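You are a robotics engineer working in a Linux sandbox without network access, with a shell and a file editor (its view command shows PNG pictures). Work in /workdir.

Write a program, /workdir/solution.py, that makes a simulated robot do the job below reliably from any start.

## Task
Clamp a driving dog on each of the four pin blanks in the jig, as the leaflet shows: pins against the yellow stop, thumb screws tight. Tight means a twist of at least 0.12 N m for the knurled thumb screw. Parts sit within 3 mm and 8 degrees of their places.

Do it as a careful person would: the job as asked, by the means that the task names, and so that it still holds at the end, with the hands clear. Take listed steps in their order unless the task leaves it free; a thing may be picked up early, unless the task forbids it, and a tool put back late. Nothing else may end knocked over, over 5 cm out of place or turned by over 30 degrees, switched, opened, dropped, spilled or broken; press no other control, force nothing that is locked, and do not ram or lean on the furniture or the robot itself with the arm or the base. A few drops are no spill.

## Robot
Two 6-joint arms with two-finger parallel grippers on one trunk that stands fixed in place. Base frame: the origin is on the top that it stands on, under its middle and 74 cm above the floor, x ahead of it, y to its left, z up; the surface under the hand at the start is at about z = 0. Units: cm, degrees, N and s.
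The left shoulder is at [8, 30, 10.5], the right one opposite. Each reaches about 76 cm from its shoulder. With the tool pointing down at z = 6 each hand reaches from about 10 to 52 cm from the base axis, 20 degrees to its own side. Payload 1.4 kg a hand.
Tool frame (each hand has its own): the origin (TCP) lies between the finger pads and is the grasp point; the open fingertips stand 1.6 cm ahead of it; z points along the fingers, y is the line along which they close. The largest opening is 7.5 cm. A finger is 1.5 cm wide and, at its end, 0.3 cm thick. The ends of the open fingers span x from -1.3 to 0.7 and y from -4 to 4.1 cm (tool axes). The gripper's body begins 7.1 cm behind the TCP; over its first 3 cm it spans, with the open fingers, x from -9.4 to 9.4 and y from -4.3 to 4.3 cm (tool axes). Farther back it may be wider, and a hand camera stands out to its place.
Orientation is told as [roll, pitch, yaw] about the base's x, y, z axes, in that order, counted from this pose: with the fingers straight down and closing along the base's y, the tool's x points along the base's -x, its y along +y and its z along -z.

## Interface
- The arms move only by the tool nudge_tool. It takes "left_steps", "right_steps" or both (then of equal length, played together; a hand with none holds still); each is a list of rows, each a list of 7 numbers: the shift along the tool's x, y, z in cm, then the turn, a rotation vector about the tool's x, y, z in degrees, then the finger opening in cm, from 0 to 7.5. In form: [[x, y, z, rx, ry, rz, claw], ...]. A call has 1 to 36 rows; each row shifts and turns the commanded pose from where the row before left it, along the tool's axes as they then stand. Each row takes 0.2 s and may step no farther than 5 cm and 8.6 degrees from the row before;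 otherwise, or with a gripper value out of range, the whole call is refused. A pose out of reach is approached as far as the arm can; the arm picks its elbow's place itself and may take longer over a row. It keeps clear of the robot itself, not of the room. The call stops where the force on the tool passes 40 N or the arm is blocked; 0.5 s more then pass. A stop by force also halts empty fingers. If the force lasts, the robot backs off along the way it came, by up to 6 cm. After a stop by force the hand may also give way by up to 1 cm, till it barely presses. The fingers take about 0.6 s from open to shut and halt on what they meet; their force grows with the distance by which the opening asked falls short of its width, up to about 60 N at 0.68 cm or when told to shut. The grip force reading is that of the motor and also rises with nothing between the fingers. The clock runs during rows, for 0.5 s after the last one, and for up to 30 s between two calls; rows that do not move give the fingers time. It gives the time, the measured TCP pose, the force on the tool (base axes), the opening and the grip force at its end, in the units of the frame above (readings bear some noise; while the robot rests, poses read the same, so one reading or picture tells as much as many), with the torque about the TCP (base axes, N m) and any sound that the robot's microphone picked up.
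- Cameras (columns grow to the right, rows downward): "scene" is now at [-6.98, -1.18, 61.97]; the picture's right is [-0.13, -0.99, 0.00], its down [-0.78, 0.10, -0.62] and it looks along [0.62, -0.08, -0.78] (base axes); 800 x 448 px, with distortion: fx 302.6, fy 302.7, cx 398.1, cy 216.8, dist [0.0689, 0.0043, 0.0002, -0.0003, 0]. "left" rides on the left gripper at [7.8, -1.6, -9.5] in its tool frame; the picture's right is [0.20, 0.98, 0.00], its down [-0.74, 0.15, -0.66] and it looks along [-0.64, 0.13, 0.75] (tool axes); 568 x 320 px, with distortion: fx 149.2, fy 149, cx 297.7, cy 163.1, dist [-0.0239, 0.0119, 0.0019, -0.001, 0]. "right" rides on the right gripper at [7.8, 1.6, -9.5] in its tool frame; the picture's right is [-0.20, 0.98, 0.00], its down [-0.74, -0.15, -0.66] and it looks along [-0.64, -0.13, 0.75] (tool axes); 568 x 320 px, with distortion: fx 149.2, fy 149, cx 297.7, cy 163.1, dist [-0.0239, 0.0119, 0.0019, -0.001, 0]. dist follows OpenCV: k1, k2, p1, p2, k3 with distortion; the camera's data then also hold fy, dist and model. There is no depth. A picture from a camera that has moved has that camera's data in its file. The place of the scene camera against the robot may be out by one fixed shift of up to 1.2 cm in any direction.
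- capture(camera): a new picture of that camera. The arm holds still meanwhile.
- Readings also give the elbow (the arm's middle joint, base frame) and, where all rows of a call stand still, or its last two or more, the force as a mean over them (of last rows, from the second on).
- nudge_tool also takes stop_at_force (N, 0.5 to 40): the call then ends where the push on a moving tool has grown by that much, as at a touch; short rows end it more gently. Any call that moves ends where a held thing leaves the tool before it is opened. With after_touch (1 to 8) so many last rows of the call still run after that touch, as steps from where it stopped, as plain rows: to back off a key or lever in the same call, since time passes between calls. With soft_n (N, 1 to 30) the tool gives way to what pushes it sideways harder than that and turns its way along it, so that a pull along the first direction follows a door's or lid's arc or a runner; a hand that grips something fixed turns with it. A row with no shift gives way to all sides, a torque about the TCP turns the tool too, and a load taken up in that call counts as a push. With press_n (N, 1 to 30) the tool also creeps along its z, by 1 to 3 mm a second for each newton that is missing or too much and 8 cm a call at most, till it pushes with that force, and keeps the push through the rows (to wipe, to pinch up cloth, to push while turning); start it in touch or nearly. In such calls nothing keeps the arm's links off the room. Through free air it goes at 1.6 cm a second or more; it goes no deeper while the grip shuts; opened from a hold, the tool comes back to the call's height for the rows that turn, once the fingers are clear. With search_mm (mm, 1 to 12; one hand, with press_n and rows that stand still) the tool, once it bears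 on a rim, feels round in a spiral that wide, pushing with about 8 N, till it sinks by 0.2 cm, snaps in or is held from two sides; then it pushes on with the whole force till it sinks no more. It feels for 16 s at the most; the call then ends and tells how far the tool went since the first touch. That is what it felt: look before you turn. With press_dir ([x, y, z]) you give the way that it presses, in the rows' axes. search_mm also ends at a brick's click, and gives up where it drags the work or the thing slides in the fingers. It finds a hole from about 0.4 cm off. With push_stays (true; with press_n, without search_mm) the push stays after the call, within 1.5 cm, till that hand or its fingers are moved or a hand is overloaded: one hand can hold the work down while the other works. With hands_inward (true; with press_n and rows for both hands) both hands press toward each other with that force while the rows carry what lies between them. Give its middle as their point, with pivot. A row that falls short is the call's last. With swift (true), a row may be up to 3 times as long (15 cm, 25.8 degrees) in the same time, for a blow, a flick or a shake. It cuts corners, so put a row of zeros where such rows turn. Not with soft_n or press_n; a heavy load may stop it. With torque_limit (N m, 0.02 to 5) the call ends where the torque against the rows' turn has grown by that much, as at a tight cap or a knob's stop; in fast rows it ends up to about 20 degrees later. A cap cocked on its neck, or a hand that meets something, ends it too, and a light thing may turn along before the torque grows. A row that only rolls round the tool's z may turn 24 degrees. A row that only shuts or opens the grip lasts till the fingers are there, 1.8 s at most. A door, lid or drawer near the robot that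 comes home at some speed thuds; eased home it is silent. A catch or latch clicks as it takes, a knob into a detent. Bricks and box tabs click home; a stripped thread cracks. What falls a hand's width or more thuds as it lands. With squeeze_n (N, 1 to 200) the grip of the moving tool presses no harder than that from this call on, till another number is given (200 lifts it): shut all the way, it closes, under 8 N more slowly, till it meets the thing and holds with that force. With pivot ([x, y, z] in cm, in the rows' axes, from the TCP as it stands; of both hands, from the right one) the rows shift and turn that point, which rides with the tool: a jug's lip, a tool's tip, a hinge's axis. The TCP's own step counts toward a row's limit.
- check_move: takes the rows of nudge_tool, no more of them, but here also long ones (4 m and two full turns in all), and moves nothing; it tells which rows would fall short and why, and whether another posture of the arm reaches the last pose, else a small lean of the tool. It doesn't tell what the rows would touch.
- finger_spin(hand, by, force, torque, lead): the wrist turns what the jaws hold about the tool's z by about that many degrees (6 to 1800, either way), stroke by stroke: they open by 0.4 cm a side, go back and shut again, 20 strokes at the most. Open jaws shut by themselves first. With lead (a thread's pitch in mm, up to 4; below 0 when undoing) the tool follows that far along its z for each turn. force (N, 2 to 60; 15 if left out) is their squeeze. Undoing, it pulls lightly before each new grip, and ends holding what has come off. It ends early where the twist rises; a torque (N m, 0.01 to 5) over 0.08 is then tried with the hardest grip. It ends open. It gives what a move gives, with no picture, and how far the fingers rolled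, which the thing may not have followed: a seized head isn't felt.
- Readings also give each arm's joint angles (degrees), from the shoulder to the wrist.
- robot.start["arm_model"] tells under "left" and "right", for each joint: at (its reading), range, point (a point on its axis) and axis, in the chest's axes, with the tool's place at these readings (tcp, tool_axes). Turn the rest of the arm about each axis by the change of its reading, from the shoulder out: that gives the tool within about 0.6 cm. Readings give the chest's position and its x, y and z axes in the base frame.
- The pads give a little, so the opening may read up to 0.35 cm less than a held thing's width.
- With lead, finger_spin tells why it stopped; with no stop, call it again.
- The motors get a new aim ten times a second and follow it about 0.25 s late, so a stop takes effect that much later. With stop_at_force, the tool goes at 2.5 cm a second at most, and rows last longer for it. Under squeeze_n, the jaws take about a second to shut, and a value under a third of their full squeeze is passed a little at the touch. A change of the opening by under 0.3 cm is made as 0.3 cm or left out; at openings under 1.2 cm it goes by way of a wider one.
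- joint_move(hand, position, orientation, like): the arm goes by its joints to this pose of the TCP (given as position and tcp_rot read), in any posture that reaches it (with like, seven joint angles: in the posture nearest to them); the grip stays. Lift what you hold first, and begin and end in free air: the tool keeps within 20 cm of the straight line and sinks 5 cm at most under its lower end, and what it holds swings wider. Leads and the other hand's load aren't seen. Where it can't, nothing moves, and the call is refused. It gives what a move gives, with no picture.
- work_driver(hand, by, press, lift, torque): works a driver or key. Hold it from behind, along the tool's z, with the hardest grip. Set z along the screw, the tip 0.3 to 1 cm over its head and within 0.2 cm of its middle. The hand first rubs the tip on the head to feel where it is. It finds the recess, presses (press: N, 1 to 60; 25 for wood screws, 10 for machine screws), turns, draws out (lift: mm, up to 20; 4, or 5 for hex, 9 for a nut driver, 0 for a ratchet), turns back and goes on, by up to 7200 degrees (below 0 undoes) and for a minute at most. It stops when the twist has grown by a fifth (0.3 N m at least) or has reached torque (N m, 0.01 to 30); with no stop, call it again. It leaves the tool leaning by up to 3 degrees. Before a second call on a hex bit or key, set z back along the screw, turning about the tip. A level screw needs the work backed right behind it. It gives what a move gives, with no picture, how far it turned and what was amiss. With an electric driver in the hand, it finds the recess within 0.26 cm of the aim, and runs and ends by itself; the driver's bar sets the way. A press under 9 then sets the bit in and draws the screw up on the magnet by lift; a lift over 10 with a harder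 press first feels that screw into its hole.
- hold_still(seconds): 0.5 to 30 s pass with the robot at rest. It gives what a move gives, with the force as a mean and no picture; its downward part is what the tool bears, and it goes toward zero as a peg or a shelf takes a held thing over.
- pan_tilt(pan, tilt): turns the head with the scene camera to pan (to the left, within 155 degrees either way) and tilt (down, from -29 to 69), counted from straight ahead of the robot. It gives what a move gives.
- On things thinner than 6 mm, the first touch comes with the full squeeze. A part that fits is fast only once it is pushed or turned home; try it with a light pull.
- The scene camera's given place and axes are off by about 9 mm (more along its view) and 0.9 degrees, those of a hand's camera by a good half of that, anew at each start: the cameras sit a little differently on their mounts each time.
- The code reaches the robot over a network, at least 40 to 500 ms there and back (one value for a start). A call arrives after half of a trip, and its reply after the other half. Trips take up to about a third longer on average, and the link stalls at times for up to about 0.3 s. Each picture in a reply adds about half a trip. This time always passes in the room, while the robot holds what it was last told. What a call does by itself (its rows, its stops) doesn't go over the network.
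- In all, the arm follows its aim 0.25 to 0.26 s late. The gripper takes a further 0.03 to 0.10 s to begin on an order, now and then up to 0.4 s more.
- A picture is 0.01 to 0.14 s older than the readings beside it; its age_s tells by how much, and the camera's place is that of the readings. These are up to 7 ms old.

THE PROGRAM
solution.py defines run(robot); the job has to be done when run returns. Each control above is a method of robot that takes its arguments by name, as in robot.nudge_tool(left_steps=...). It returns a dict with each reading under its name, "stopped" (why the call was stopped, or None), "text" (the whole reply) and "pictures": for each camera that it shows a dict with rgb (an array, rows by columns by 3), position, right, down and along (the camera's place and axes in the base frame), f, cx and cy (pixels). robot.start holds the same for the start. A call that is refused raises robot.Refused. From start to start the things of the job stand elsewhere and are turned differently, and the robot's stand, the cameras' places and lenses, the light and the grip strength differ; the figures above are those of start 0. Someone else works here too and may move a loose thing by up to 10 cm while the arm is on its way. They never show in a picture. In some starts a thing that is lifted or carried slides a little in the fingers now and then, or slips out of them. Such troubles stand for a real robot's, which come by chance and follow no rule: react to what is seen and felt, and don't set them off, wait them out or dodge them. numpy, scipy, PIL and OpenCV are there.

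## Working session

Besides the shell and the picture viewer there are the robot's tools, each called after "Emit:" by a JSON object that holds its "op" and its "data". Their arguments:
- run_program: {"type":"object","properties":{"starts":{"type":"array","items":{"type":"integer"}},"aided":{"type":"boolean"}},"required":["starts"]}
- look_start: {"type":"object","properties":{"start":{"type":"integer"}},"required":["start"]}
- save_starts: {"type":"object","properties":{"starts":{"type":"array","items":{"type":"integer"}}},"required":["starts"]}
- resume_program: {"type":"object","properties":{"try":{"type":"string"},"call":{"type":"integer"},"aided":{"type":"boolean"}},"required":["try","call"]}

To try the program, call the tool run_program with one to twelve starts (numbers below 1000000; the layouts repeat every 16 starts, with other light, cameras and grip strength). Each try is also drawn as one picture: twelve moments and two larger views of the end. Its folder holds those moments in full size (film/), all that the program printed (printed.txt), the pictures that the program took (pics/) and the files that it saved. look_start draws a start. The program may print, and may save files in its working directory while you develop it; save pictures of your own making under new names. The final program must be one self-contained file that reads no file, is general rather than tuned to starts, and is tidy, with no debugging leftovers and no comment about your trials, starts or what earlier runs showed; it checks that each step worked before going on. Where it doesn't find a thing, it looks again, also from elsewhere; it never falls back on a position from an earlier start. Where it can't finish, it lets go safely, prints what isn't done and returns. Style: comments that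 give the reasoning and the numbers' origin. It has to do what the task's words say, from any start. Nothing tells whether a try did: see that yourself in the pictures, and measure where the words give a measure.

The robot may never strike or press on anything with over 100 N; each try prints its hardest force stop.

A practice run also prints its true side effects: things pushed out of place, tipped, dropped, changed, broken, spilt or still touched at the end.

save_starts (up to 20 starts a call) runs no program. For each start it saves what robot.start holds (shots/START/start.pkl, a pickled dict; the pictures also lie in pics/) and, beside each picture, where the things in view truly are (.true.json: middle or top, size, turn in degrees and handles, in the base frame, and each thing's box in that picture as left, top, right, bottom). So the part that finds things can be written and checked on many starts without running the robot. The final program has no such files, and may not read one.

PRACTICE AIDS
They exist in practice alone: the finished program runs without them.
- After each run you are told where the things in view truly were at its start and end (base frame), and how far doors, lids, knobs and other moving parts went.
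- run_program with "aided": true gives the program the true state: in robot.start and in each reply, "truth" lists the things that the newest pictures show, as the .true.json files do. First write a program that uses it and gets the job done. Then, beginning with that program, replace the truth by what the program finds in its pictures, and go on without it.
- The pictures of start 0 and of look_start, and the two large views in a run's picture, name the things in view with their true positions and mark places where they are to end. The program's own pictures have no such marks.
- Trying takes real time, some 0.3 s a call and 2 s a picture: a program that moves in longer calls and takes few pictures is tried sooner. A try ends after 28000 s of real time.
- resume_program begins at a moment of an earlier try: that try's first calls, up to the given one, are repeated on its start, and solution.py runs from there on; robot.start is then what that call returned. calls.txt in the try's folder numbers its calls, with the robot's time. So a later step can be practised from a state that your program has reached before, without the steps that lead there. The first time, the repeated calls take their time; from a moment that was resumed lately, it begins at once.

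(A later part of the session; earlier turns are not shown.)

```bash
cd /workdir && cat src/d_belief.py src/e_view.py
```

```text
# ------------------------------------------------------------------------------ the estimate

class Belief:
    """A Kalman filter over all unknown errors. It also stands for the base frame."""
    kind = 'table'

    def __init__(self):
        self.x, self.cov = np.zeros(0), np.zeros((0, 0))

    def pose(self):
        return np.eye(4)

    def unknowns(self):
        return np.zeros(0, int)

    def add(self, spread):
        index = np.arange(len(spread)) + len(self.x)
        self.x, self.cov = np.pad(self.x, (0, len(index))), np.pad(self.cov, (0, len(index)))
        self.loosen(index, spread)
        return index

    def loosen(self, index, spread):
        """Adds doubt: a spread for each unknown, or a matrix with a likely step in each column."""
        steps = spread if np.ndim(spread) == 2 else np.eye(len(index)) * spread
        self.cov[np.ix_(index, index)] += steps @ steps.T

    @contextmanager
    def trial(self, thing):
        """What is learnt or doubted within is forgotten again, and so is where the thing is put."""
        kept = self.x.copy(), self.cov.copy(), thing.parent, thing.nominal
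        yield
        self.x, self.cov, thing.parent, thing.nominal = kept

    def relation(self, a, b):
        """b's pose in a's frame, the unknowns that bear on it, and its step for each of them."""
        index = np.setxor1d(a.unknowns(), b.unknowns())
        pose, slopes = inv(a.pose()) @ b.pose(), []
        for i in index:
            self.x[i] += 1e-4
            d = inv(a.pose() @ pose) @ b.pose() * 1e4
            self.x[i] -= 1e-4
            slopes.append([*d[:3, 3], *np.degrees([d[2, 1], d[0, 2], d[1, 0]])])
        return pose, index, np.transpose(slopes)

    def expect(self, a, b):
        """b's pose in a's frame and the covariance of its error, in b's axes."""
        pose, index, slopes = self.relation(a, b)
        return pose, slopes @ self.cov[np.ix_(index, index)] @ slopes.T + 1e-6 * np.eye(6)

    def learn(self, a, b, pose, weight, pull=np.zeros(6)):
        """Takes in a measurement of b's pose in a's frame.

        It comes as the curvature (weight) and slope (pull) of its log likelihood at pose, so
        that it may leave some directions open. The second round mends the linearisation.
        """
        before = self.x.copy()
        for _ in range(2):
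            now, index, slopes = self.relation(a, b)
            cross = self.cov[:, index] @ slopes.T
            gain = cross @ np.linalg.inv(np.eye(6) + weight @ slopes @ cross[index])
            miss = slopes @ (self.x - before)[index] - gap(pose, now)
            self.x = before + gain @ (weight @ miss + pull)
        self.cov -= gain @ weight @ cross.T
        self.cov = (self.cov + self.cov.T) / 2


class Thing:
    """Something rigid whose pose on its parent (the table, a store, a hand) is uncertain."""

    def __init__(self, belief, kind, parent=None, pose=np.eye(4), spread=np.zeros(6)):
        self.belief, self.kind, self.shape = belief, kind, SHAPES.get(kind)
        self.index = belief.add(np.zeros(6))
        self.put(parent, pose, spread)

    def put(self, parent, pose, spread):
        """Forgets what was known; with no parent, the thing's place is unknown."""
        self.parent, self.nominal = parent, pose
        self.belief.x[self.index] = self.belief.cov[self.index] = self.belief.cov[:, self.index] = 0
        self.loosen(spread)

    def loosen(self, spread):
        self.belief.loosen(self.index, spread)

    def pass_to(self, parent, spread, snap=None):
        """Changes the parent and keeps what is known of the pose.

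        snap turns that pose into the one that the new parent enforces, and also gives the
        directions (rows of steps) in which it does.
        """
        pose, index, slopes = self.belief.relation(parent, self)
        if snap:
            pose, fixed = snap(pose)
            slopes = slopes - fixed.T @ fixed @ slopes
        cov = self.belief.cov
        cross = slopes @ cov[index]
        cross[:, self.index] = cross[:, index] @ slopes.T
        cov[self.index], cov[:, self.index] = cross, cross.T
        self.parent, self.nominal, self.belief.x[self.index] = parent, pose, 0
        self.loosen(spread)

    def local(self):
        return self.nominal @ step(self.belief.x[self.index])

    def pose(self):
        return self.parent.pose() @ self.local()

    def unknowns(self):
        return np.r_[self.parent.unknowns(), self.index]

    def known(self):
        return self.parent is not None and (not isinstance(self.parent, Thing) or self.parent.known())


# ------------------------------------------------------------------------------------ seeing

BINS = 8  # edge directions are told apart in steps of 22.5 degrees


def ramp(value, zero, one):
    return np.clip((value - zero) / (one - zero), 0, 1).astype(np.float32)


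def sample(image, pixels, method=cv2.INTER_LINEAR):
    return cv2.remap(image, pixels.astype(np.float32), None, method)


def shadowed(eye, points, centres, radii):
    """Whether the sight lines from eye to the points pass through any of the balls."""
    rays, centres = points - eye, centres - eye
    dots, lengths = rays @ centres.T, norm(rays)[:, None] ** 2
    t = np.clip(dots / lengths, 0, 1)
    return (norm(centres) ** 2 - t * (2 * dots - t * lengths) < radii ** 2).any(1)


def blocked(eye, points, things, hidden):
    """Adds to the hidden points those whose sight lines from eye pass through any of the things."""
    for thing in things:
        if thing.known():
            pose, (middle, half, _) = thing.pose(), thing.shape.hull
            near = ~hidden & shadowed(eye, points, (pose @ middle)[None, :3, 3], norm(half))
            if near.any():
                hidden[near] = thing.shape.hides(apply(inv(pose), eye), apply(inv(pose), points[near]))
    return hidden


class Fit:
    """An outline laid on a picture: its pose before the camera and how well the edges agree."""
    pose, weight, pull = np.eye(4), np.zeros((6, 6)), np.zeros(6)
    count, quality, surprise = 0, 0., 0.

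    def merit(self):
        """Edges found beyond the third that clutter yields by chance, less the prior's doubt."""
        return (self.quality - .3) * self.count - self.surprise / 2


class View:
    """One picture, with the camera that took it and whatever may stand in its way."""

    def __init__(self, picture, eye, things, balls):
        self.eye, self.belief, self.things, self.balls = eye, eye.belief, things, balls
        self.focal = np.array([picture['f'], picture['fy']])
        self.centre, self.lens = np.array([picture['cx'], picture['cy']]), picture['dist']
        image = picture['rgb'].astype(np.float32)
        self.size = np.array(image.shape[1::-1])
        # Exposure differs between cameras, so all are brought to one brightness.
        self.image = image * (130 / np.percentile(image[::4, ::4].mean(2), 70)).astype(np.float32)
        self.nearest, self.taken = None, np.zeros(image.shape[:2], np.float32)

    def pixels(self, points):
        p = points[..., :2] / np.maximum(points[..., 2:], .1)
        r = np.minimum(norm(p)[..., None] ** 2, 9)
        k1, k2, p1, p2, k3 = self.lens
        skew = np.array([p2, p1])
        bent = p * (1 + r * (k1 + r * (k2 + r * k3)) + 2 * (p @ skew)[..., None]) + r * skew
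        return bent * self.focal + self.centre

    def framed(self, points, border=3):
        uv = self.pixels(points)
        return (points[..., 2] > 1) & ((uv > border) & (uv < self.size - 1 - border)).all(-1)

    def outline(self, group, spacing=3.):
        """Visible points, some pixels apart, on a group's edges, in its first member's frame."""
        camera, home = self.eye.pose(), inv(group[0].pose())
        points, strides = [], []
        for thing in group:
            shape, pose = thing.shape, thing.pose()
            seen = inv(camera) @ pose
            sight = inv(seen)[:3, 3] - shape.middles
            one, two = (sight * shape.face1).sum(1) > 0, (sight * shape.face2).sum(1) > 0
            facing = np.where(shape.smooth, one ^ two, one | two)[shape.owner]
            p, s = shape.points[facing], shape.strides[facing]
            inside = self.framed(apply(seen, p))
            p, s = p[inside], s[inside]
            run = np.cumsum(norm(self.pixels(apply(seen, p + s)) - self.pixels(apply(seen, p))))
            kept = np.diff(run // spacing, prepend=0) > 0
            points.append(apply(pose, p[kept]))
            strides.append(s[kept] @ pose[:3, :3].T)
        points, strides = np.concatenate(points), np.concatenate(strides)
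        if group[0].kind != 'fingers':
            free = ~self.hidden(points)
            points, strides = points[free], strides[free]
        return apply(home, points), strides @ home[:3, :3].T

    def hidden(self, points):
        eye = self.eye.pose()[:3, 3]
        return blocked(eye, points, self.things, shadowed(eye, points, *self.balls))

    def explain(self, but):
        """Sets aside the edges of all known things but one, so that its outline cannot lean on them."""
        things = [thing for thing in self.things if thing.known() and thing is not but]
        points = apply(inv(self.eye.pose()) @ things[0].pose(), self.outline(things, .7)[0])
        self.taken[tuple(np.rint(self.pixels(points)).astype(int).T[::-1])] = 1
        self.nearest, self.taken = None, cv2.dilate(self.taken, cv2.getStructuringElement(cv2.MORPH_CROSS, (3, 3)))

    def shelve(self, lost):
        """Keeps the picture for a search: the camera's pose is fixed, and misleading areas are set aside.

        Those are the print on the leaflet, the gleam on other parts, and the arms.
        """
        camera = self.eye.pose()
        self.eye = Thing(self.belief, 'camera', self.belief, camera, [.07] * 3 + [.2] * 3)
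        for thing in self.things:
            if thing.known() and thing.kind in ('leaflet', *STORES):
                middle = thing.shape.hull[0][:3, 3]
                points = apply(inv(camera) @ thing.pose(), middle + 1.13 * (thing.shape.points - middle))
                uv = self.pixels(points[points[:, 2] > .3 * norm(points)]).astype(np.int32)
                if len(uv):
                    cv2.fillConvexPoly(self.taken, cv2.convexHull(uv), 1)
        self.balls = self.balls[0], self.balls[1] + .25
        self.explain(but=lost)

    def project(self, pose, points, strides):
        """Pixels, directions across the edges, and the pixels' motion for each step of the pose."""
        uv = self.pixels(apply(pose, points))
        across = unit(self.pixels(apply(pose, points + strides / 10)) - uv)[:, ::-1] * (-1, 1)
        flow = [self.pixels(apply(pose @ step(d), points)) - uv for d in np.eye(6) * 1e-3]
        return uv, across, np.stack(flow, -1) * 1e3

    def edge_table(self):
        """For each direction and pixel, the nearest edge pixel that runs about that way."""
        if self.nearest is None:
            soft = cv2.GaussianBlur(self.image, (0, 0), .7)
            gx, gy = cv2.Sobel(soft, -1, 1, 0), cv2.Sobel(soft, -1, 0, 1)
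            edges = cv2.Canny(gx.astype(np.int16), gy.astype(np.int16), 25, 50, L2gradient=True) > 255 * self.taken
            twice = np.arctan2(2 * (gx * gy).sum(2), (gx * gx - gy * gy).sum(2))
            tables = []
            for k in range(BINS):
                chosen = edges & (np.cos(twice - 2 * np.pi * k / BINS) > .7)
                chosen[0, 0] = True
                _, label = cv2.distanceTransformWithLabels(
                    (~chosen).astype(np.uint8), cv2.DIST_L2, 5, labelType=cv2.DIST_LABEL_PIXEL)
                tables.append(np.argwhere(chosen)[:, ::-1].astype(np.int16)[label - 1])
            self.nearest = np.array(tables)
        return self.nearest

    def toward_edges(self, uv, across):
        """For each pixel, the step to the nearest edge that lies the same way."""
        kind = np.rint(np.arctan2(across[:, 1], across[:, 0]) * BINS / np.pi).astype(int) % BINS
        cell = np.clip(np.rint(uv), 0, self.size - 1).astype(int)
        return self.edge_table()[kind, cell[..., 1], cell[..., 0]] - uv

    def scan(self, thing, shifts):
        """Tries a thing's outline at many shifts on its parent; returns the best score and its shift."""
        points, strides = self.outline([thing], 4)
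        if len(points) < 9:
            return -np.inf, shifts[0]
        thin = slice(None, None, len(points) // 50 + 1)
        camera, pose = inv(self.eye.pose()) @ thing.parent.pose(), thing.local()
        uv, ahead = self.pixels(apply(camera @ pose, [points[thin], (points + strides / 10)[thin]]))
        motion = self.pixels(apply(camera, pose[:3, 3] + shifts)) - self.pixels((camera @ pose)[:3, 3])
        misses = norm(self.toward_edges(uv + motion[:, None], (ahead - uv)[:, ::-1] * (-1, 1)))
        scores = (np.exp(-.5 * (misses / 1.7) ** 2) - .45).sum(1) / np.sqrt(len(uv))
        return scores.max(), shifts[scores.argmax()]

    def search(self, pose, cov, points, strides):
        """Steps from the expected pose that lay the outline on edges, the best few first.

        Thousands of draws from the prior are ranked by their distance to like edges, and the
        best of them are pulled onto those edges.
        """
        thin = slice(None, None, len(points) // 160 + 1)
        uv, across, flow = self.project(pose, points[thin], strides[thin])
        slopes = np.einsum('ni,nik->nk', across, flow)
        doubt = np.sqrt(np.einsum('nik,kl,nil', flow, cov, flow) / len(uv))
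        if doubt < 1.2:
            return [np.zeros(6)]
        firm = np.linalg.inv(cov)

        def misses(moves):
            turned = Rotation.from_rotvec(moves[:, 3:], degrees=True).as_matrix()
            moved = points[thin] @ turned.transpose(0, 2, 1) + moves[:, None, :3]
            return self.toward_edges(self.pixels(apply(pose, moved)), across)

        def ranked(moves, reach):
            near = np.exp(-.5 * (norm(misses(moves)) / reach) ** 2).sum(1)
            return moves[np.argsort(.25 * ((moves @ firm) * moves).sum(1) - near)]

        draws = np.random.default_rng(0).normal(size=(int(min(3000, 100 + 30 * doubt ** 2)), 6))
        draws[0] = 0
        reach = np.clip(doubt / 3, 1.5, 5)
        moves = ranked(1.3 * draws @ np.linalg.cholesky(cov).T, reach)[:120]
        for reach in np.geomspace(reach * 1.5, 1.2, 8):
            miss = misses(moves)
            weighted = (1 + (norm(miss) / reach) ** 2)[..., None] ** -2 * slopes / reach ** 2
            pull = np.einsum('hnk,hn->hk', weighted, (miss * across).sum(2)) - moves @ firm
            curve = weighted.transpose(0, 2, 1) @ slopes + firm
            moves = moves + np.linalg.solve(curve, pull[..., None])[..., 0]
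        best = []
        for move in ranked(moves, 1):
            if len(best) < 3 and all(norm(flow @ (move - other)).mean() > 1.5 for other in best):
                best.append(move)
        return best

    def edges_near(self, uv, across, reach):
        """Offset across each point to the likeliest edge, to a fraction of a pixel, and its strength."""
        offsets = np.arange(-np.ceil(reach) - 1, np.ceil(reach) + 1.1, .5)
        comb, along = uv[:, None] + offsets[:, None] * across[:, None], across[:, None, ::-1] * (1, -1)
        before, on, after = (sample(self.image, comb + k * along, cv2.INTER_CUBIC) for k in (-1, 0, 1))
        profile = (before + on + after) / 3
        # A lens blurs light, which is about the square of a pixel's value; on the values
        # themselves, a blurred edge seems to lie up to a pixel inside its darker side.
        slope = norm(profile[:, 2:] ** 2 - profile[:, :-2] ** 2)
        left, mid, right = slope[:, :-2], slope[:, 1:-1], slope[:, 2:]
        peak = (mid >= left) & (mid > right)
        offset = offsets[2:-2] + peak * .25 * (right - left) / np.maximum(2 * mid - left - right, 1e-6)
        # An edge counts half if it crosses at 30 degrees, or is as faint as the grain of wood or picture.
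        contrast, askew = norm(profile[:, 3:-1] - profile[:, 1:-3]), norm(after - before)[:, 2:-2] / 2
        faint = np.hypot(5, profile[:, 2:-2].mean(2) / 15)
        strength = peak * contrast ** 2 / (contrast ** 2 + 3 * askew ** 2 + faint ** 2)
        pick = np.arange(len(uv)), np.argmax(strength * np.exp(-(offset / reach) ** 2), 1)
        return offset[pick], strength[pick]

    def refine(self, expected, cov, move, points, strides):
        fit, firm = Fit(), np.linalg.inv(cov)
        fit.pose = expected @ step(move)
        for reach in (2.5, 2, 1.5, 1.5):
            uv, across, flow = self.project(fit.pose, points, strides)
            offset, strength = self.edges_near(uv, across, reach)
            fresh = sample(self.taken, (uv + offset[:, None] * across)[None])[0] < .5
            strength = strength * fresh * self.framed(apply(fit.pose, points))
            slopes, move = np.einsum('ni,nik->nk', across, flow), np.zeros(6)
            for scale in (.7, .5, .35, .35):
                # Neighbouring points err alike, so each counts as if it were good to 0.7 pixels.
                trust = strength / (1 + ((offset - slopes @ move) / (reach * scale)) ** 2) ** 2 / .5
                fit.weight = (slopes.T * trust) @ slopes
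                pull = slopes.T @ (trust * offset) - firm @ gap(expected, fit.pose)
                move = np.linalg.solve(fit.weight + firm, pull)
            fit.pose, offset = fit.pose @ step(move), offset - slopes @ move
        fit.pull, moved = slopes.T @ (trust * offset), gap(expected, fit.pose)
        fit.count, fit.surprise = fresh.sum(), moved @ firm @ moved
        fit.quality = np.sum(ramp(strength, .15, .6) * (abs(offset) < .7)) / max(fit.count, 12)
        return fit

    def fit(self, group):
        """Fits the outline of things that move as one, starting from what is believed of the first."""
        points, strides = self.outline(group)
        if len(points) < 12:
            return Fit()
        expected, cov = self.belief.expect(self.eye, group[0])
        return max((self.refine(expected, cov, move, points, strides)
                    for move in self.search(expected, cov, points, strides)), key=Fit.merit)

    def trawl(self, thing, parent, poses, shifts, spread, count):
        """Seeks a thing at many poses, each shifted about, and fits it at the likeliest; the best first.

        The spread is given in the parent's axes.
        """
        rough, fits = [], []
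        with self.belief.trial(thing):
            for pose in poses:
                thing.put(parent, pose, 0)
                score, aside = self.scan(thing, shifts)
                rough.append((score, frame(aside) @ pose))
            for _, pose in sorted(rough, key=lambda guess: -guess[0])[:count]:
                thing.put(parent, pose, steps_in(pose, spread))
                fits.append(self.fit([thing]))
        return sorted(fits, key=Fit.merit, reverse=True)

    def accept(self, thing, fit):
        # However many edges agree, the shapes themselves are only true to 0.1 mm and 0.05 degrees.
        floor = np.linalg.inv(np.eye(6) + fit.weight * np.repeat((.01, .05), 3) ** 2)
        self.belief.learn(self.eye, thing, fit.pose, floor @ fit.weight, floor @ fit.pull)
```

```bash
cd /workdir && cat src/f_plan_view.py src/g_arm.py src/h_room.py
```

```text
# ---------------------------------------------------------------------- the table from above

CELL = .4  # about two of the head camera's pixels on the table
TABLE_X, TABLE_Y = np.arange(-6, 102, CELL), np.arange(-84, 60, CELL)  # all that the arms can reach
TABLE = np.dstack(np.broadcast_arrays(TABLE_X[:, None], TABLE_Y, 0))
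PADDED = (320, 384)  # the size of its spectrum, with a margin so that a pattern doesn't wrap round


class TopView:
    """A picture laid out flat at a given height, to find things wherever they stand.

    Colours are taken as log ratios against the table's wood, which cancels the light's cast.
    """

    def __init__(self, view):
        self.view = view
        logs = np.log(cv2.GaussianBlur(view.image, (0, 0), .7) + 8)
        red, green, blue = cv2.split(logs)
        self.colours = np.dstack([logs.mean(2), red - blue, green - (red + blue) / 2])
        flat, seen = self.flat(0)
        near = norm(TABLE - (25, -15, 0)) < 40  # the table before the robot
        wood = flat[(seen > 0) & near]
        wood = wood[wood[:, 1] > .1]
        self.colours -= np.median(wood, 0) if len(wood) else (4.8, .4, .04)

    def flat(self, height):
        camera = self.view.eye.pose()
        grid = TABLE + UP * height
        points = apply(inv(camera), grid)
        coarse = grid[1::3, 1::3]
        seen = self.view.framed(points[1::3, 1::3])
        seen[seen] = ~self.view.hidden(coarse[seen])
        return sample(self.colours, self.view.pixels(points)), np.kron(seen, np.ones((3, 3), np.float32))

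    def layer(self, name, height):
        """The spectrum of a colour's evidence: from -1 to 1, and 0 where the table isn't seen."""
        flat, seen = self.flat(height)
        light, warm, green = cv2.split(flat)
        if name == 'lines':  # twice the direction across the edges, as cosine and sine
            soft = cv2.GaussianBlur(light, (0, 0), .5)
            slope = cv2.Sobel(soft, -1, 0, 1) + 1j * cv2.Sobel(soft, -1, 1, 0)
            twice = slope ** 2 / (abs(slope) ** 2 + .5)
            return rfft2(np.float32([twice.real, twice.imag]) * seen, PADDED)
        yes = {'blue': ramp(warm, -.4, -.6),
               'yellow': ramp(warm, .1, .35) * ramp(green, .08, .16),
               'white': ramp(light, 0, .25) * ramp(warm, -.15, -.27),
               'dark': ramp(light, -.35, -.8),
               'grey': ramp(warm, -.03, -.25)}[name]
        return rfft2((2 * yes - 1) * seen, PADDED)

    def candidates(self, marks, yaws, doubt):
        """The best poses on the table for a pattern of marks, as (score, pose), best first.

        A mark is (colour, height, points, weight); a full match scores about 1. What is taken
        off for an unlikely place is in doubt, and for an unlikely turn in yaws, as (yaw, doubt).
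        """
        layers = {key: self.layer(*key) for key in {mark[:2] for mark in marks}}
        best, best_yaw = np.full(doubt.shape, -9.), 0
        for yaw, odd in yaws:
            kernels, spectrum = {key: np.zeros(PADDED, np.float32) for key in layers}, 0
            for name, height, points, weight in marks:
                cells = np.rint(points @ turn(z=yaw)[:2, :2].T / CELL).astype(int)
                np.add.at(kernels[name, height], tuple(-cells.T), weight / len(cells))
            for key, layer in layers.items():
                if key[0] == 'lines':
                    layer = np.tensordot(np.float32(turn(z=2 * yaw)[:2, 0]), layer, 1)
                spectrum = spectrum + layer * rfft2(kernels[key])
            score = irfft2(spectrum, PADDED)[:len(TABLE_X), :len(TABLE_Y)] - doubt - odd
            best_yaw, best = np.where(score > best, yaw, best_yaw), np.maximum(best, score)
        while True:
            i, j = np.unravel_index(best.argmax(), best.shape)
            yield best[i, j], shift(TABLE_X[i], TABLE_Y[j]) @ turn(z=best_yaw[i, j])
            best[max(i - 8, 0):i + 9, max(j - 8, 0):j + 9] = -9


def patch(x0, x1, y0, y1, spacing=.25):
    return np.mgrid[x0:x1 + .01:spacing, y0:y1 + .01:spacing].reshape(2, -1).T


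def band(inner, outer):
    points = patch(-outer, outer, -outer, outer)
    return points[(norm(points) >= inner) & (norm(points) <= outer)]


def pattern(kind, places):
    """Marks by which a thing shows from above; places are the poses of the parts that it holds."""
    def around(points):
        return np.concatenate([points + place[:2, 3] for place in places])

    if kind == 'jig':
        border = np.r_[patch(-15.5, -14, -16, 16), patch(-13, 3, 17, 18.5), patch(-13, 3, -18.5, -17)]
        return [('blue', .9, patch(-12.5, 0, -15.5, 15.5), .5), ('blue', .9, border, -.2),
                ('yellow', 5.3, patch(2.2, 3, -12.5, 12.5), .3)]
    if kind == 'leaflet':
        def strips(name, height, weight, *spans):
            y = sheet_at(height)
            return name, height, np.concatenate([patch(*span, y, y) for span in spans]), weight

        sides = (-25, -22), (22, 25)
        return [strips('white', 1, .15, (-20, 20)), strips('white', 11, .15, (-20, 20)),
                strips('white', 22, .15, (-20, 20)), strips('white', 29, -.1, (-20, 20)),
                strips('white', 1, -.05, *sides), strips('white', 11, -.05, *sides),
                strips('white', 22, -.05, *sides), ('white', 1, patch(-20, 20, -14, -11.5), -.1),
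                strips('blue', 16.5, .08, (-17, -11)), strips('blue', 5.4, .12, (-3, 3), (9, 19))]
    if kind == 'pin rest':
        def rails(*spans):
            half = np.concatenate([patch(-8, 8, *span) for span in spans])
            return np.r_[half, -half]

        gone = (4 - len(places)) / 3  # any straight edge passes for one pin, so the rails count as the pins go
        return [('lines', 2.6, around(patch(-.6, .6, -7, 7)), 2 - gone),
                ('lines', 2.6, around(np.r_[patch(1.8, 2.4, -7, 7), patch(-2.4, -1.8, -7, 7)]), gone - 2),
                ('lines', 1.4, rails((3.3, 3.6), (4.85, 5.15)), -2 * gone),
                ('lines', 1.4, rails((0, 2), (6.5, 7.5)), 2 * gone)]
    name, height, size = ('grey', 5.3, 1) if kind == 'dog block' else ('dark', 2.9, .8)
    return [(name, height, around(band(0, size)), .5), (name, height, around(band(2.2, 3.1)), -.5)]


# ---------------------------------------------------------------------------------- the arms

def camera_pose(picture):
    axes = np.c_[picture['right'], picture['down'], picture['along']]
    return frame(picture['position'], Rotation.from_matrix(axes).as_matrix())


def finger_shape(width):
    """The fingers' outline as their own camera sees it."""
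    tip, toe, knee, hip = (.49, .08, 1.61), (.6, .29, 1.52), (.66, .76, -1.31), (.7, 1.92, -4.2)
    heel, back = (-.73, .08, 1.62), (-4, .08, -2.88)
    lines = [(tip, toe), (toe, knee), (knee, hip)] + [(heel, tip), (back, heel)] * (width > 4.4)
    shape, seen = Shape(), np.array([1., 0, -1])
    for side in (-1, 1):
        for ends in (np.array(lines) + (0, width / 2, 0)) * (1, side, 1):
            shape.edges.append((*ends, seen, seen, False))
    shape.lumps.append(np.zeros((1, 4)))
    return shape.done()


# How far a command must lead each joint to move it down and up, at first; each move refines it.
LEAD = np.outer((-1, 1), (.45, 1.05, 1.05, .95, .7, .7))
# Friction grows with the load on a joint. The lead's factor with no load, and for each unit of it:
IDLE, LOADED = np.array([1, .15, .1, .85, 1, 1]), np.array([0, .85, .95, 1.3, 0, 0])
BACK = 4.5  # an empty hand comes and goes along its fingers, from this far


class Arm:
    """An arm with its camera: where it truly is, and how to get it where it should be."""

    def __init__(self, robot, belief, side):
        self.robot, self.belief, self.side = robot, belief, side
        self.chain = Chain(robot.start, side)
        # The readings miss a zero offset, play in the gears and sag under the hand's weight in
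        # each joint, and a small shift and tilt of the whole arm. The sizes were measured by
        # looking at the jig from many postures.
        self.offset = belief.add([1.2] * 6)
        self.play = belief.add([.03, .02, .02, .02, .03, .03])
        self.sag = belief.add([0, .3, .4, .7, 1, 2])
        belief.x[self.play], belief.x[self.sag] = (.13, .03, .01, .02, .04, .04), (0, .3, 0, 1.3, 1.9, 2.5)
        self.stand = Thing(belief, 'stand', belief, frame(self.chain.base), (.2, .2, .2, .7, .9, 0))
        self.lean = np.zeros(6)  # which end of its play each joint is at, from -1 to 1
        self.q, self.held = None, None
        self.read(robot.start)
        self.aim, self.rest = self.reading, self.q  # the commanded pose, and the same in angles
        mount = inv(self.reading) @ camera_pose(robot.start['pictures'][side])
        self.eye = Thing(belief, 'camera', self, mount, [.45] * 3 + [.5] * 3)
        self.fingers = Thing(belief, 'fingers', self)
        self.claw = min(self.width, 7.5)
        self.lead = LEAD

    def read(self, reply):
        axes = Rotation.from_euler('xyz', reply[self.side + '_tcp_rot'], degrees=True).as_matrix()
        self.reading = frame(reply[self.side + '_position'], axes) @ DOWNWARD
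        self.width, self.twist = reply[self.side + '_width'], reply[self.side + '_moment'][2]
        # The angles come in tenths of a degree, nearly a millimetre at the hand. The position
        # comes ten times finer, so it is used to sharpen them.
        q = np.array(reply[self.side + '_joint angles'])[JOINTS]
        trust = np.repeat((5., 1.), 3)
        slopes = self.chain.jacobian(q) * trust[:, None]
        miss = gap(self.chain.tool(q), self.reading) * trust
        self.note(q + np.linalg.solve(slopes.T @ slopes + np.eye(6), slopes.T @ miss))

    def note(self, q):
        """Follows the joints through their play; the error model ages as they move."""
        if self.q is not None:
            play = np.maximum(abs(self.belief.x[self.play]), .03)
            self.lean = np.clip(self.lean + (q - self.q) / play, -1, 1)
            # No weight holds the base joint at one end of its play, so it is the least sure.
            self.loosen(np.minimum(np.sqrt(abs(q - self.q)) * (.1, .025, .025, .025, .03, .025), .15))
        self.q, self.load = q, self.weight(q)

    def loosen(self, spread):
        self.belief.loosen(self.offset, spread)

    def weight(self, q):
        """The lever of the hand's weight about each joint, in units of 30 cm."""
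        points, axes, tool = self.chain.joints(q)
        return (np.cross(apply(tool, (-4, 0, -10)) - points, -UP) * axes).sum(1) / 30

    def error(self, lean, load):
        x = self.belief.x
        return x[self.offset] - x[self.play] * lean + x[self.sag] * load

    def angles(self):
        """The joints' true angles."""
        return self.q + self.error(self.lean, self.load)

    def footing(self):
        """What turns poses that the chain gives into true ones."""
        return self.stand.pose() @ frame(-self.chain.base)

    def pose(self):
        return self.footing() @ self.chain.tool(self.angles())

    def unknowns(self):
        return np.r_[self.offset, self.play, self.sag, self.stand.index]

    def solve(self, poses):
        return self.chain.solve(inv(self.footing()) @ poses)

    def margin(self, postures):
        """Degrees left to the nearest limit. The limits hold for the readings, not the true angles."""
        return self.chain.margin(postures - self.error(0, self.load))

    def behind(self, pose, back=BACK):
        """The pose drawn back along the fingers, as far as the joints' limits allow."""
        poses = line(pose, pose @ shift(z=-back), 9)
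        return poses[max(np.cumprod(self.margin(self.solve(poses)) > 1).sum() - 1, 0)]

    def balls(self, postures, hand):
        centres, radii = self.chain.balls(postures, hand)
        return apply(self.footing(), centres), radii

    def hand(self, width, camera=True):
        """The hand's balls at an opening."""
        balls = HAND_BALLS[:, :4].copy()
        balls[:, 1] += HAND_BALLS[:, 4] * width / 2
        if camera:
            eye = self.eye.local()
            balls = np.r_[balls, [[*apply(eye, (0, 0, -.9)), 1.6], [3, eye[1, 3] / 2, -11, 1.2]]]
        return balls

    def send(self, commands, **options):
        """Sends joint commands as rows of tool steps, keeping exact track of the commanded pose."""
        rows = []
        commands = np.clip(commands, self.chain.low + .2, self.chain.high - .2)
        for aim in self.chain.tool(commands):
            count = int(max(norm(gap(self.aim, aim).reshape(2, 3)) / (4.95, 8.4))) + 1
            for part in line(self.aim, aim, count):
                row = np.rint(gap(self.aim, part) * np.repeat((100, 10), 3)) / np.repeat((100, 10), 3)
                rows.append([*row.tolist(), float(self.claw)])
                self.aim = self.aim @ step(row)
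        self.rest = commands[-1]
        for k in range(0, len(rows), 36):
            reply = self.robot.nudge_tool(**{self.side + '_steps': rows[k:k + 36]}, **options)
            if reply['stopped'] or 'out of reach' in reply['text']:
                self.read(reply)
                self.aim, self.rest = self.reading, self.q
                self.resync()
                if reply['stopped'] or abs(self.q - commands[-1]).max() > 4 or rows[k + 36:]:
                    raise Stopped(f"{self.side} arm: {reply['stopped'] or 'out of reach'}")
        return reply

    def resync(self):
        """Sets the commanded pose anew, by a move to where the hand stands."""
        place = self.reading[:3, 3].tolist()
        axes = Rotation.from_matrix((self.reading @ DOWNWARD)[:3, :3]).as_euler('xyz', degrees=True)
        like = np.insert(self.q, 2, 0).tolist()
        with suppress(self.robot.Refused):
            reply = self.robot.joint_move(hand=self.side, position=place, orientation=axes.tolist(), like=like)
            self.aim, self.rest = self.reading, self.q
            self.read(reply)

    def check(self, postures):
        if self.margin(np.array(postures)).min() < -5:
            raise Trouble(f'that is out of reach of the {self.side} arm')

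    def move(self, postures, hold=1, free=True, **options):
        """Leads the joints through true postures, one a row, and returns how far each fell short.

        A joint moves only while its command leads it by more than its friction takes, so the
        command runs ahead of each moving joint. In the last row it drops back, or the joint
        would creep on. In free air, what the joints fall short by corrects the lead.
        """
        self.check(postures)
        at, lean, way = self.angles(), self.lean, np.zeros(6)
        begin, command, commands, readings = self.q, self.rest, [], []
        for goal in postures:
            moving = abs(goal - at) > .03
            way = np.where(moving, np.sign(goal - at), way)
            at, lean = np.where(moving, goal, at), np.where(moving, way, lean)
            load = self.weight(goal)
            readings.append(at - self.error(lean, load))
            leads = self.lead * (IDLE + LOADED * abs(load))
            lead = np.where(way > 0, leads[1], leads[0])
            command = np.where(moving, readings[-1] + lead, command)
            commands.append(command)
        rest = np.where(way == 0, command, readings[-1] + .3 * lead + .7 * leads.mean(0))
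        reply = self.send(commands + [command] * hold + [rest], **options)
        for q in readings[:-1]:
            self.note(q)
        self.read(reply)
        short = (readings[-1] - self.q) * abs(way)
        if free:
            stuck = (abs(self.q - begin) < .04) & (short * way > 0)
            change = np.clip(.5 * short + .06 * way * stuck, -.25, .25)
            self.lead = np.clip(self.lead + change * np.array([way < 0, way > 0]), LEAD - 1, LEAD + 1)
            if abs(short).max() > .7:  # close to its own body, the robot shifts the command without a word
                self.resync()
        return short

    def glide(self, path, pace=1., **options):
        """Follows a chain of postures at an even speed, starting and ending gently."""
        self.check(path)
        path = np.r_[[self.angles()], path]
        tools = self.chain.tool(path)
        steps = np.array([norm(gap(a, b).reshape(2, 3)) for a, b in zip(tools, tools[1:])])
        # Near a stretched elbow the large joints race, which the robot takes for a blow.
        steps = np.c_[steps / (4.2, 7), abs(np.diff(path[:, 1:3], axis=0)) / 5]
        effort = np.r_[0, np.cumsum(steps.max(1) + 1e-6)] / pace
        count = int(effort[-1] + 1.8)
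        speeds = np.minimum(np.minimum(np.arange(count) + 1, count - np.arange(count)), 2)
        marks = np.cumsum(speeds) / speeds.sum() * effort[-1]
        return self.move(np.transpose([np.interp(marks, effort, joint) for joint in path.T]), **options)

    def straight(self, goal, pace=.3, **options):
        """Takes the tool to a pose along a straight line."""
        return self.glide(self.solve(line(self.pose(), goal, 8)), pace, **options)

    def lift(self, height):
        """Raises the tool straight up or, at the end of the arm's reach, by the shoulder alone.

        At full stretch a pin's weight holds the hand back by 2 cm; the aim is then raised by as much.
        """
        goal = aim = shift(z=height) @ self.pose()
        for _ in range(3):
            path = self.solve(line(self.pose(), aim, 8))
            self.glide(path if self.margin(path).min() > -2 else [self.posture_for((0, 0, 0), aim[:3, 3], [1])], .2)
            short = (goal - self.pose())[2, 3]
            if short < .5:
                break
            aim = shift(z=short) @ aim

    def posture_for(self, point, target, joints):
        """The posture that brings a point of the tool nearest to a target by these joints alone."""
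        q, target = self.angles(), apply(inv(self.footing()), target)
        for _ in range(4):
            points, axes, tool = self.chain.joints(q)
            tip = apply(tool, point)
            levers = np.radians(np.cross(axes, tip - points))[joints].T
            rows = [2] if len(joints) == 1 else [0, 1, 2]  # one joint alone only sets the height
            q[joints] += np.linalg.lstsq(levers[rows], (target - tip)[rows], rcond=.05)[0]
        return q

    def place_of(self, point, q):
        return apply(self.footing() @ self.chain.tool(q), point)

    def trim(self, point, target, within, level=False):
        """Lines a point of the tool up with a target, and returns the miss that is left.

        Each joint slips in jerks of some 0.2 degrees. That is 2 mm for the large ones but under
        1 mm for the wrist, so the wrist does the aiming. The shoulder moves the hand almost
        straight up and down. It only follows if level is asked for; otherwise the aim is at
        the spot where the point will arrive once the shoulder alone lowers it.
        """
        begin = self.angles()
        for attempt in range(10):
            q = self.angles()
            miss = self.place_of(point, self.posture_for(point, target, [1])) - target
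            high = level and abs(self.place_of(point, q)[2] - target[2]) > 1.5 * within
            if norm(miss) < within * (1 + attempt / 15) and not high or attempt == 9:
                return norm(miss)
            upright = self.pose()[2, 2] < -.45  # a level tool's wrist cannot move it outward
            goal = self.posture_for(point, target, [1, 3 if upright else 2, 4])
            goal = np.where(abs(goal - q) > (9, 0, .6 * within, 1.2 * within, 1.5 * within, 9), goal, q)
            if not high:
                goal[1] = q[1]
            goal = np.clip(goal, begin - 3, begin + 3)  # more would mean that the hand is held up
            self.move([goal], hold=int(abs(goal - q).max() > .25))

    def relax(self):
        """Takes the push off whatever the hand touches."""
        self.read(self.send([self.q + self.lead.mean(0)] * 2))

    def grip(self, squeeze):
        """Shuts the fingers with a force and returns the opening they come to rest at."""
        self.claw = 0
        self.read(self.send([self.rest] * 4, squeeze_n=squeeze))
        return self.width

    def open(self, width):
        self.held = None
        for _ in range(2):
            if self.claw != width or abs(self.width - width) > .5:
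                self.claw = width
                # While a push bends the wrist by 3 degrees, the robot calls its pose out of reach.
                with suppress(Stopped):
                    self.read(self.send([self.rest] * 2))


# ----------------------------------------------------------------------------- keeping clear

FAR = 4.  # clearances beyond this are all the same
LEVERS = np.array([.75, .75, .6, .42, .3, .17])  # cm that the hand moves for a degree of each joint
TUCKED = (-28, 126, 80, 90)  # shoulder, elbow and wrist with the hand drawn in to 13 cm

BEARINGS = np.array([turn(z=yaw)[:2, 0] for yaw in range(0, 360, 15)]).T


def extent(centres, radii):
    """How far a set of balls reaches toward each bearing."""
    return (centres[..., :2] @ BEARINGS + radii[:, None]).max(-2)


def apart(a, a_radii, b, b_radii):
    """The least gap between two sets of balls, for each of many postures."""
    squares = norm(a)[..., None] ** 2 + norm(b)[:, None] ** 2 - 2 * a @ b.transpose(0, 2, 1)
    return (np.sqrt(abs(squares)) - a_radii[:, None] - b_radii).min((1, 2))


class Room:
    """What one arm has to keep clear of, and ways through it."""

    def __init__(self, bench, arm, width, skip=(), alone=False, loaded=False):
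        self.arm, self.hand, self.open_to = arm, arm.hand(width), bench.open_to()
        if loaded and arm.held:
            balls = PART_BALLS[arm.held.kind]
            self.hand = np.r_[self.hand, np.c_[apply(arm.held.local(), balls[:, :3]), balls[:, 3]]]
        self.outer = (self.hand[:, 3] > .6) | (self.hand[:, 2] > 1)
        # The leaflet is light and only roughly known, and the robot stops well short of itself.
        self.solids = []
        for thing in bench.things:
            if thing.known() and thing not in skip and thing is not arm.held:
                pose, pad = thing.pose(), 1.5 * (thing is bench.leaflet)
                self.solids += [(pose @ middle, half, round_, pad) for middle, half, round_ in thing.shape.bounds]
        self.balls = MAST + (0, 0, 0, 2)
        for other in bench.arms:
            if other is not arm:
                centres, radii = other.balls(other.angles(), other.hand(other.width)[::3])
                self.balls = np.r_[self.balls, np.c_[centres, radii + 5][:2 if alone else None]]
        self.middles = np.array([pose[:3, 3] for pose, *_ in self.solids]).reshape(-1, 3)
        self.extents = np.array([abs(pose[:3, :3]) @ half + pad for pose, half, _, pad in self.solids]).reshape(-1, 3)

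    def own_gap(self, postures):
        """The robot keeps the hand off its own arm by the readings, some 0.7 cm beyond these balls."""
        own, radii = self.arm.chain.balls(postures - self.arm.error(0, self.arm.load), self.hand[self.outer])
        links = len(LINK_BALLS)
        return apart(own[:, links:], radii[links:], own[:, :6], radii[:6] + .7)

    def clearance(self, postures, floor=0.):
        """The least distance from the arm to anything, for each posture."""
        centres, radii = self.arm.balls(postures, self.hand)
        links = len(LINK_BALLS)
        least = np.minimum((centres[:, links:, 2] - radii[links:]).min(1) - floor, FAR)
        least = np.minimum(least, apart(centres[:, 2:], radii[2:], self.balls[None, :, :3], self.balls[:, 3]))
        least = np.minimum(least, 3 * self.own_gap(postures))  # known exactly, so it counts threefold
        low, high = (centres - radii[:, None]).min(1) - FAR, (centres + radii[:, None]).max(1) + FAR
        for (pose, half, round_, pad), middle, extent in zip(self.solids, self.middles, self.extents):
            near = np.flatnonzero(((low < middle + extent) & (high > middle - extent)).all(1))
            which, ball = np.nonzero(centres[near, :, 2] - radii < middle[2] + extent[2] + FAR)
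            if len(which):
                out = abs((centres[near[which], ball] - middle) @ pose[:3, :3])
                if round_:
                    out[:, 0], out[:, 1] = norm(out[:, :2]), 0
                out -= half
                np.minimum.at(least, near[which],
                              norm(np.maximum(out, 0)) + np.minimum(out.max(1), 0) - radii[ball] - pad)
        return least

    def beyond(self, postures, limit):
        return (extent(*self.arm.balls(postures, self.hand)) - limit).max(1)

    def route(self, goal):
        """Postures that lead to the goal well clear of everything.

        The ends may lie in tight spots; the clearance asked for grows with the distance from them.
        The floor is raised by the height of a store that may not have been seen. A wall may stand
        wherever nothing is known to be, so the arm swings out no farther than the ends need.
        """
        ends = np.array([self.arm.angles(), goal])
        tight = self.clearance(ends, 3)
        limit = np.maximum(self.open_to, extent(*self.arm.balls(ends, self.hand)).max(0))
        for wanted, growth, slack in ((3.3, .25, .3), (2.2, .12, .3), (1.2, .05, 1), (.6, 0, 8)):
            def lack(postures):
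                away = norm((postures[:, None] - ends) * LEVERS)
                needed = np.minimum((tight - .15 + growth * away).min(1), wanted)
                return np.maximum(needed - self.clearance(postures, 3), self.beyond(postures, limit) - slack)

            way = between(*ends)
            if lack(way).max() > 0:
                way = shortest_way(np.r_[ends, self.waypoints(ends)], lack)
            if way is not None:
                return way
        raise Trouble(f'no clear way for the {self.arm.side} arm')

    def waypoints(self, ends):
        """Random postures about the straight way, mostly higher, and some with the hand drawn in."""
        rng = np.random.default_rng(0)
        share = np.clip(rng.uniform(-.3, 1.3, (600, 1)), 0, 1)
        nodes = ends[0] + share * (ends[1] - ends[0])
        spread = rng.uniform(.1, 1, share.shape) ** 2 * np.full(6, 30)
        nodes[::4, 1:5], spread[::4] = TUCKED, (8, 5, 5, 5, 5, 35)
        nodes += rng.normal((0, -.5, 0, 0, 0, 0), 1, nodes.shape) * spread
        return nodes[self.arm.margin(nodes) > 3]


def between(a, b):
    return np.linspace(a, b, int(norm((b - a) * LEVERS) / 1.5) + 3)[1:]


def shortest_way(nodes, lack):
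    """The shortest way from the first posture to the second by way of the others, or None.

    lack tells how much clearance postures are short of. Legs are checked only once they are wanted.
    """
    nodes = np.r_[nodes[:2], nodes[2:][lack(nodes[2:]) <= 0]]
    lengths = norm((nodes[:, None] - nodes) * LEVERS) + 1e-6
    costs, checked = lengths + 4, set()
    for _ in range(150):
        before, chain = dijkstra(costs, indices=0, return_predecessors=True)[1], [1]
        while chain[0] > 0:
            chain.insert(0, before[chain[0]])
        if chain[0] < 0:
            break
        legs = {(a, b): between(nodes[a], nodes[b]) for a, b in zip(chain, chain[1:])}
        for leg in legs.keys() - checked:
            short = lack(legs[leg])
            if short.max() <= 0:
                checked.add(leg)
                continue
            # Other legs that pass close to the same spot would fail there too.
            away = norm((nodes - legs[leg][short.argmax()]) * LEVERS)[:, None] ** 2
            along = np.clip((away - away.T) / (2 * lengths) + lengths / 2, 0, lengths)
            passing = away - along * ((away - away.T) / lengths + lengths - along)
            costs[passing < (1.6 * short.max()) ** 2] = costs[leg] = 0
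        if checked.issuperset(legs):
            return np.concatenate(list(legs.values()))
    return None
```

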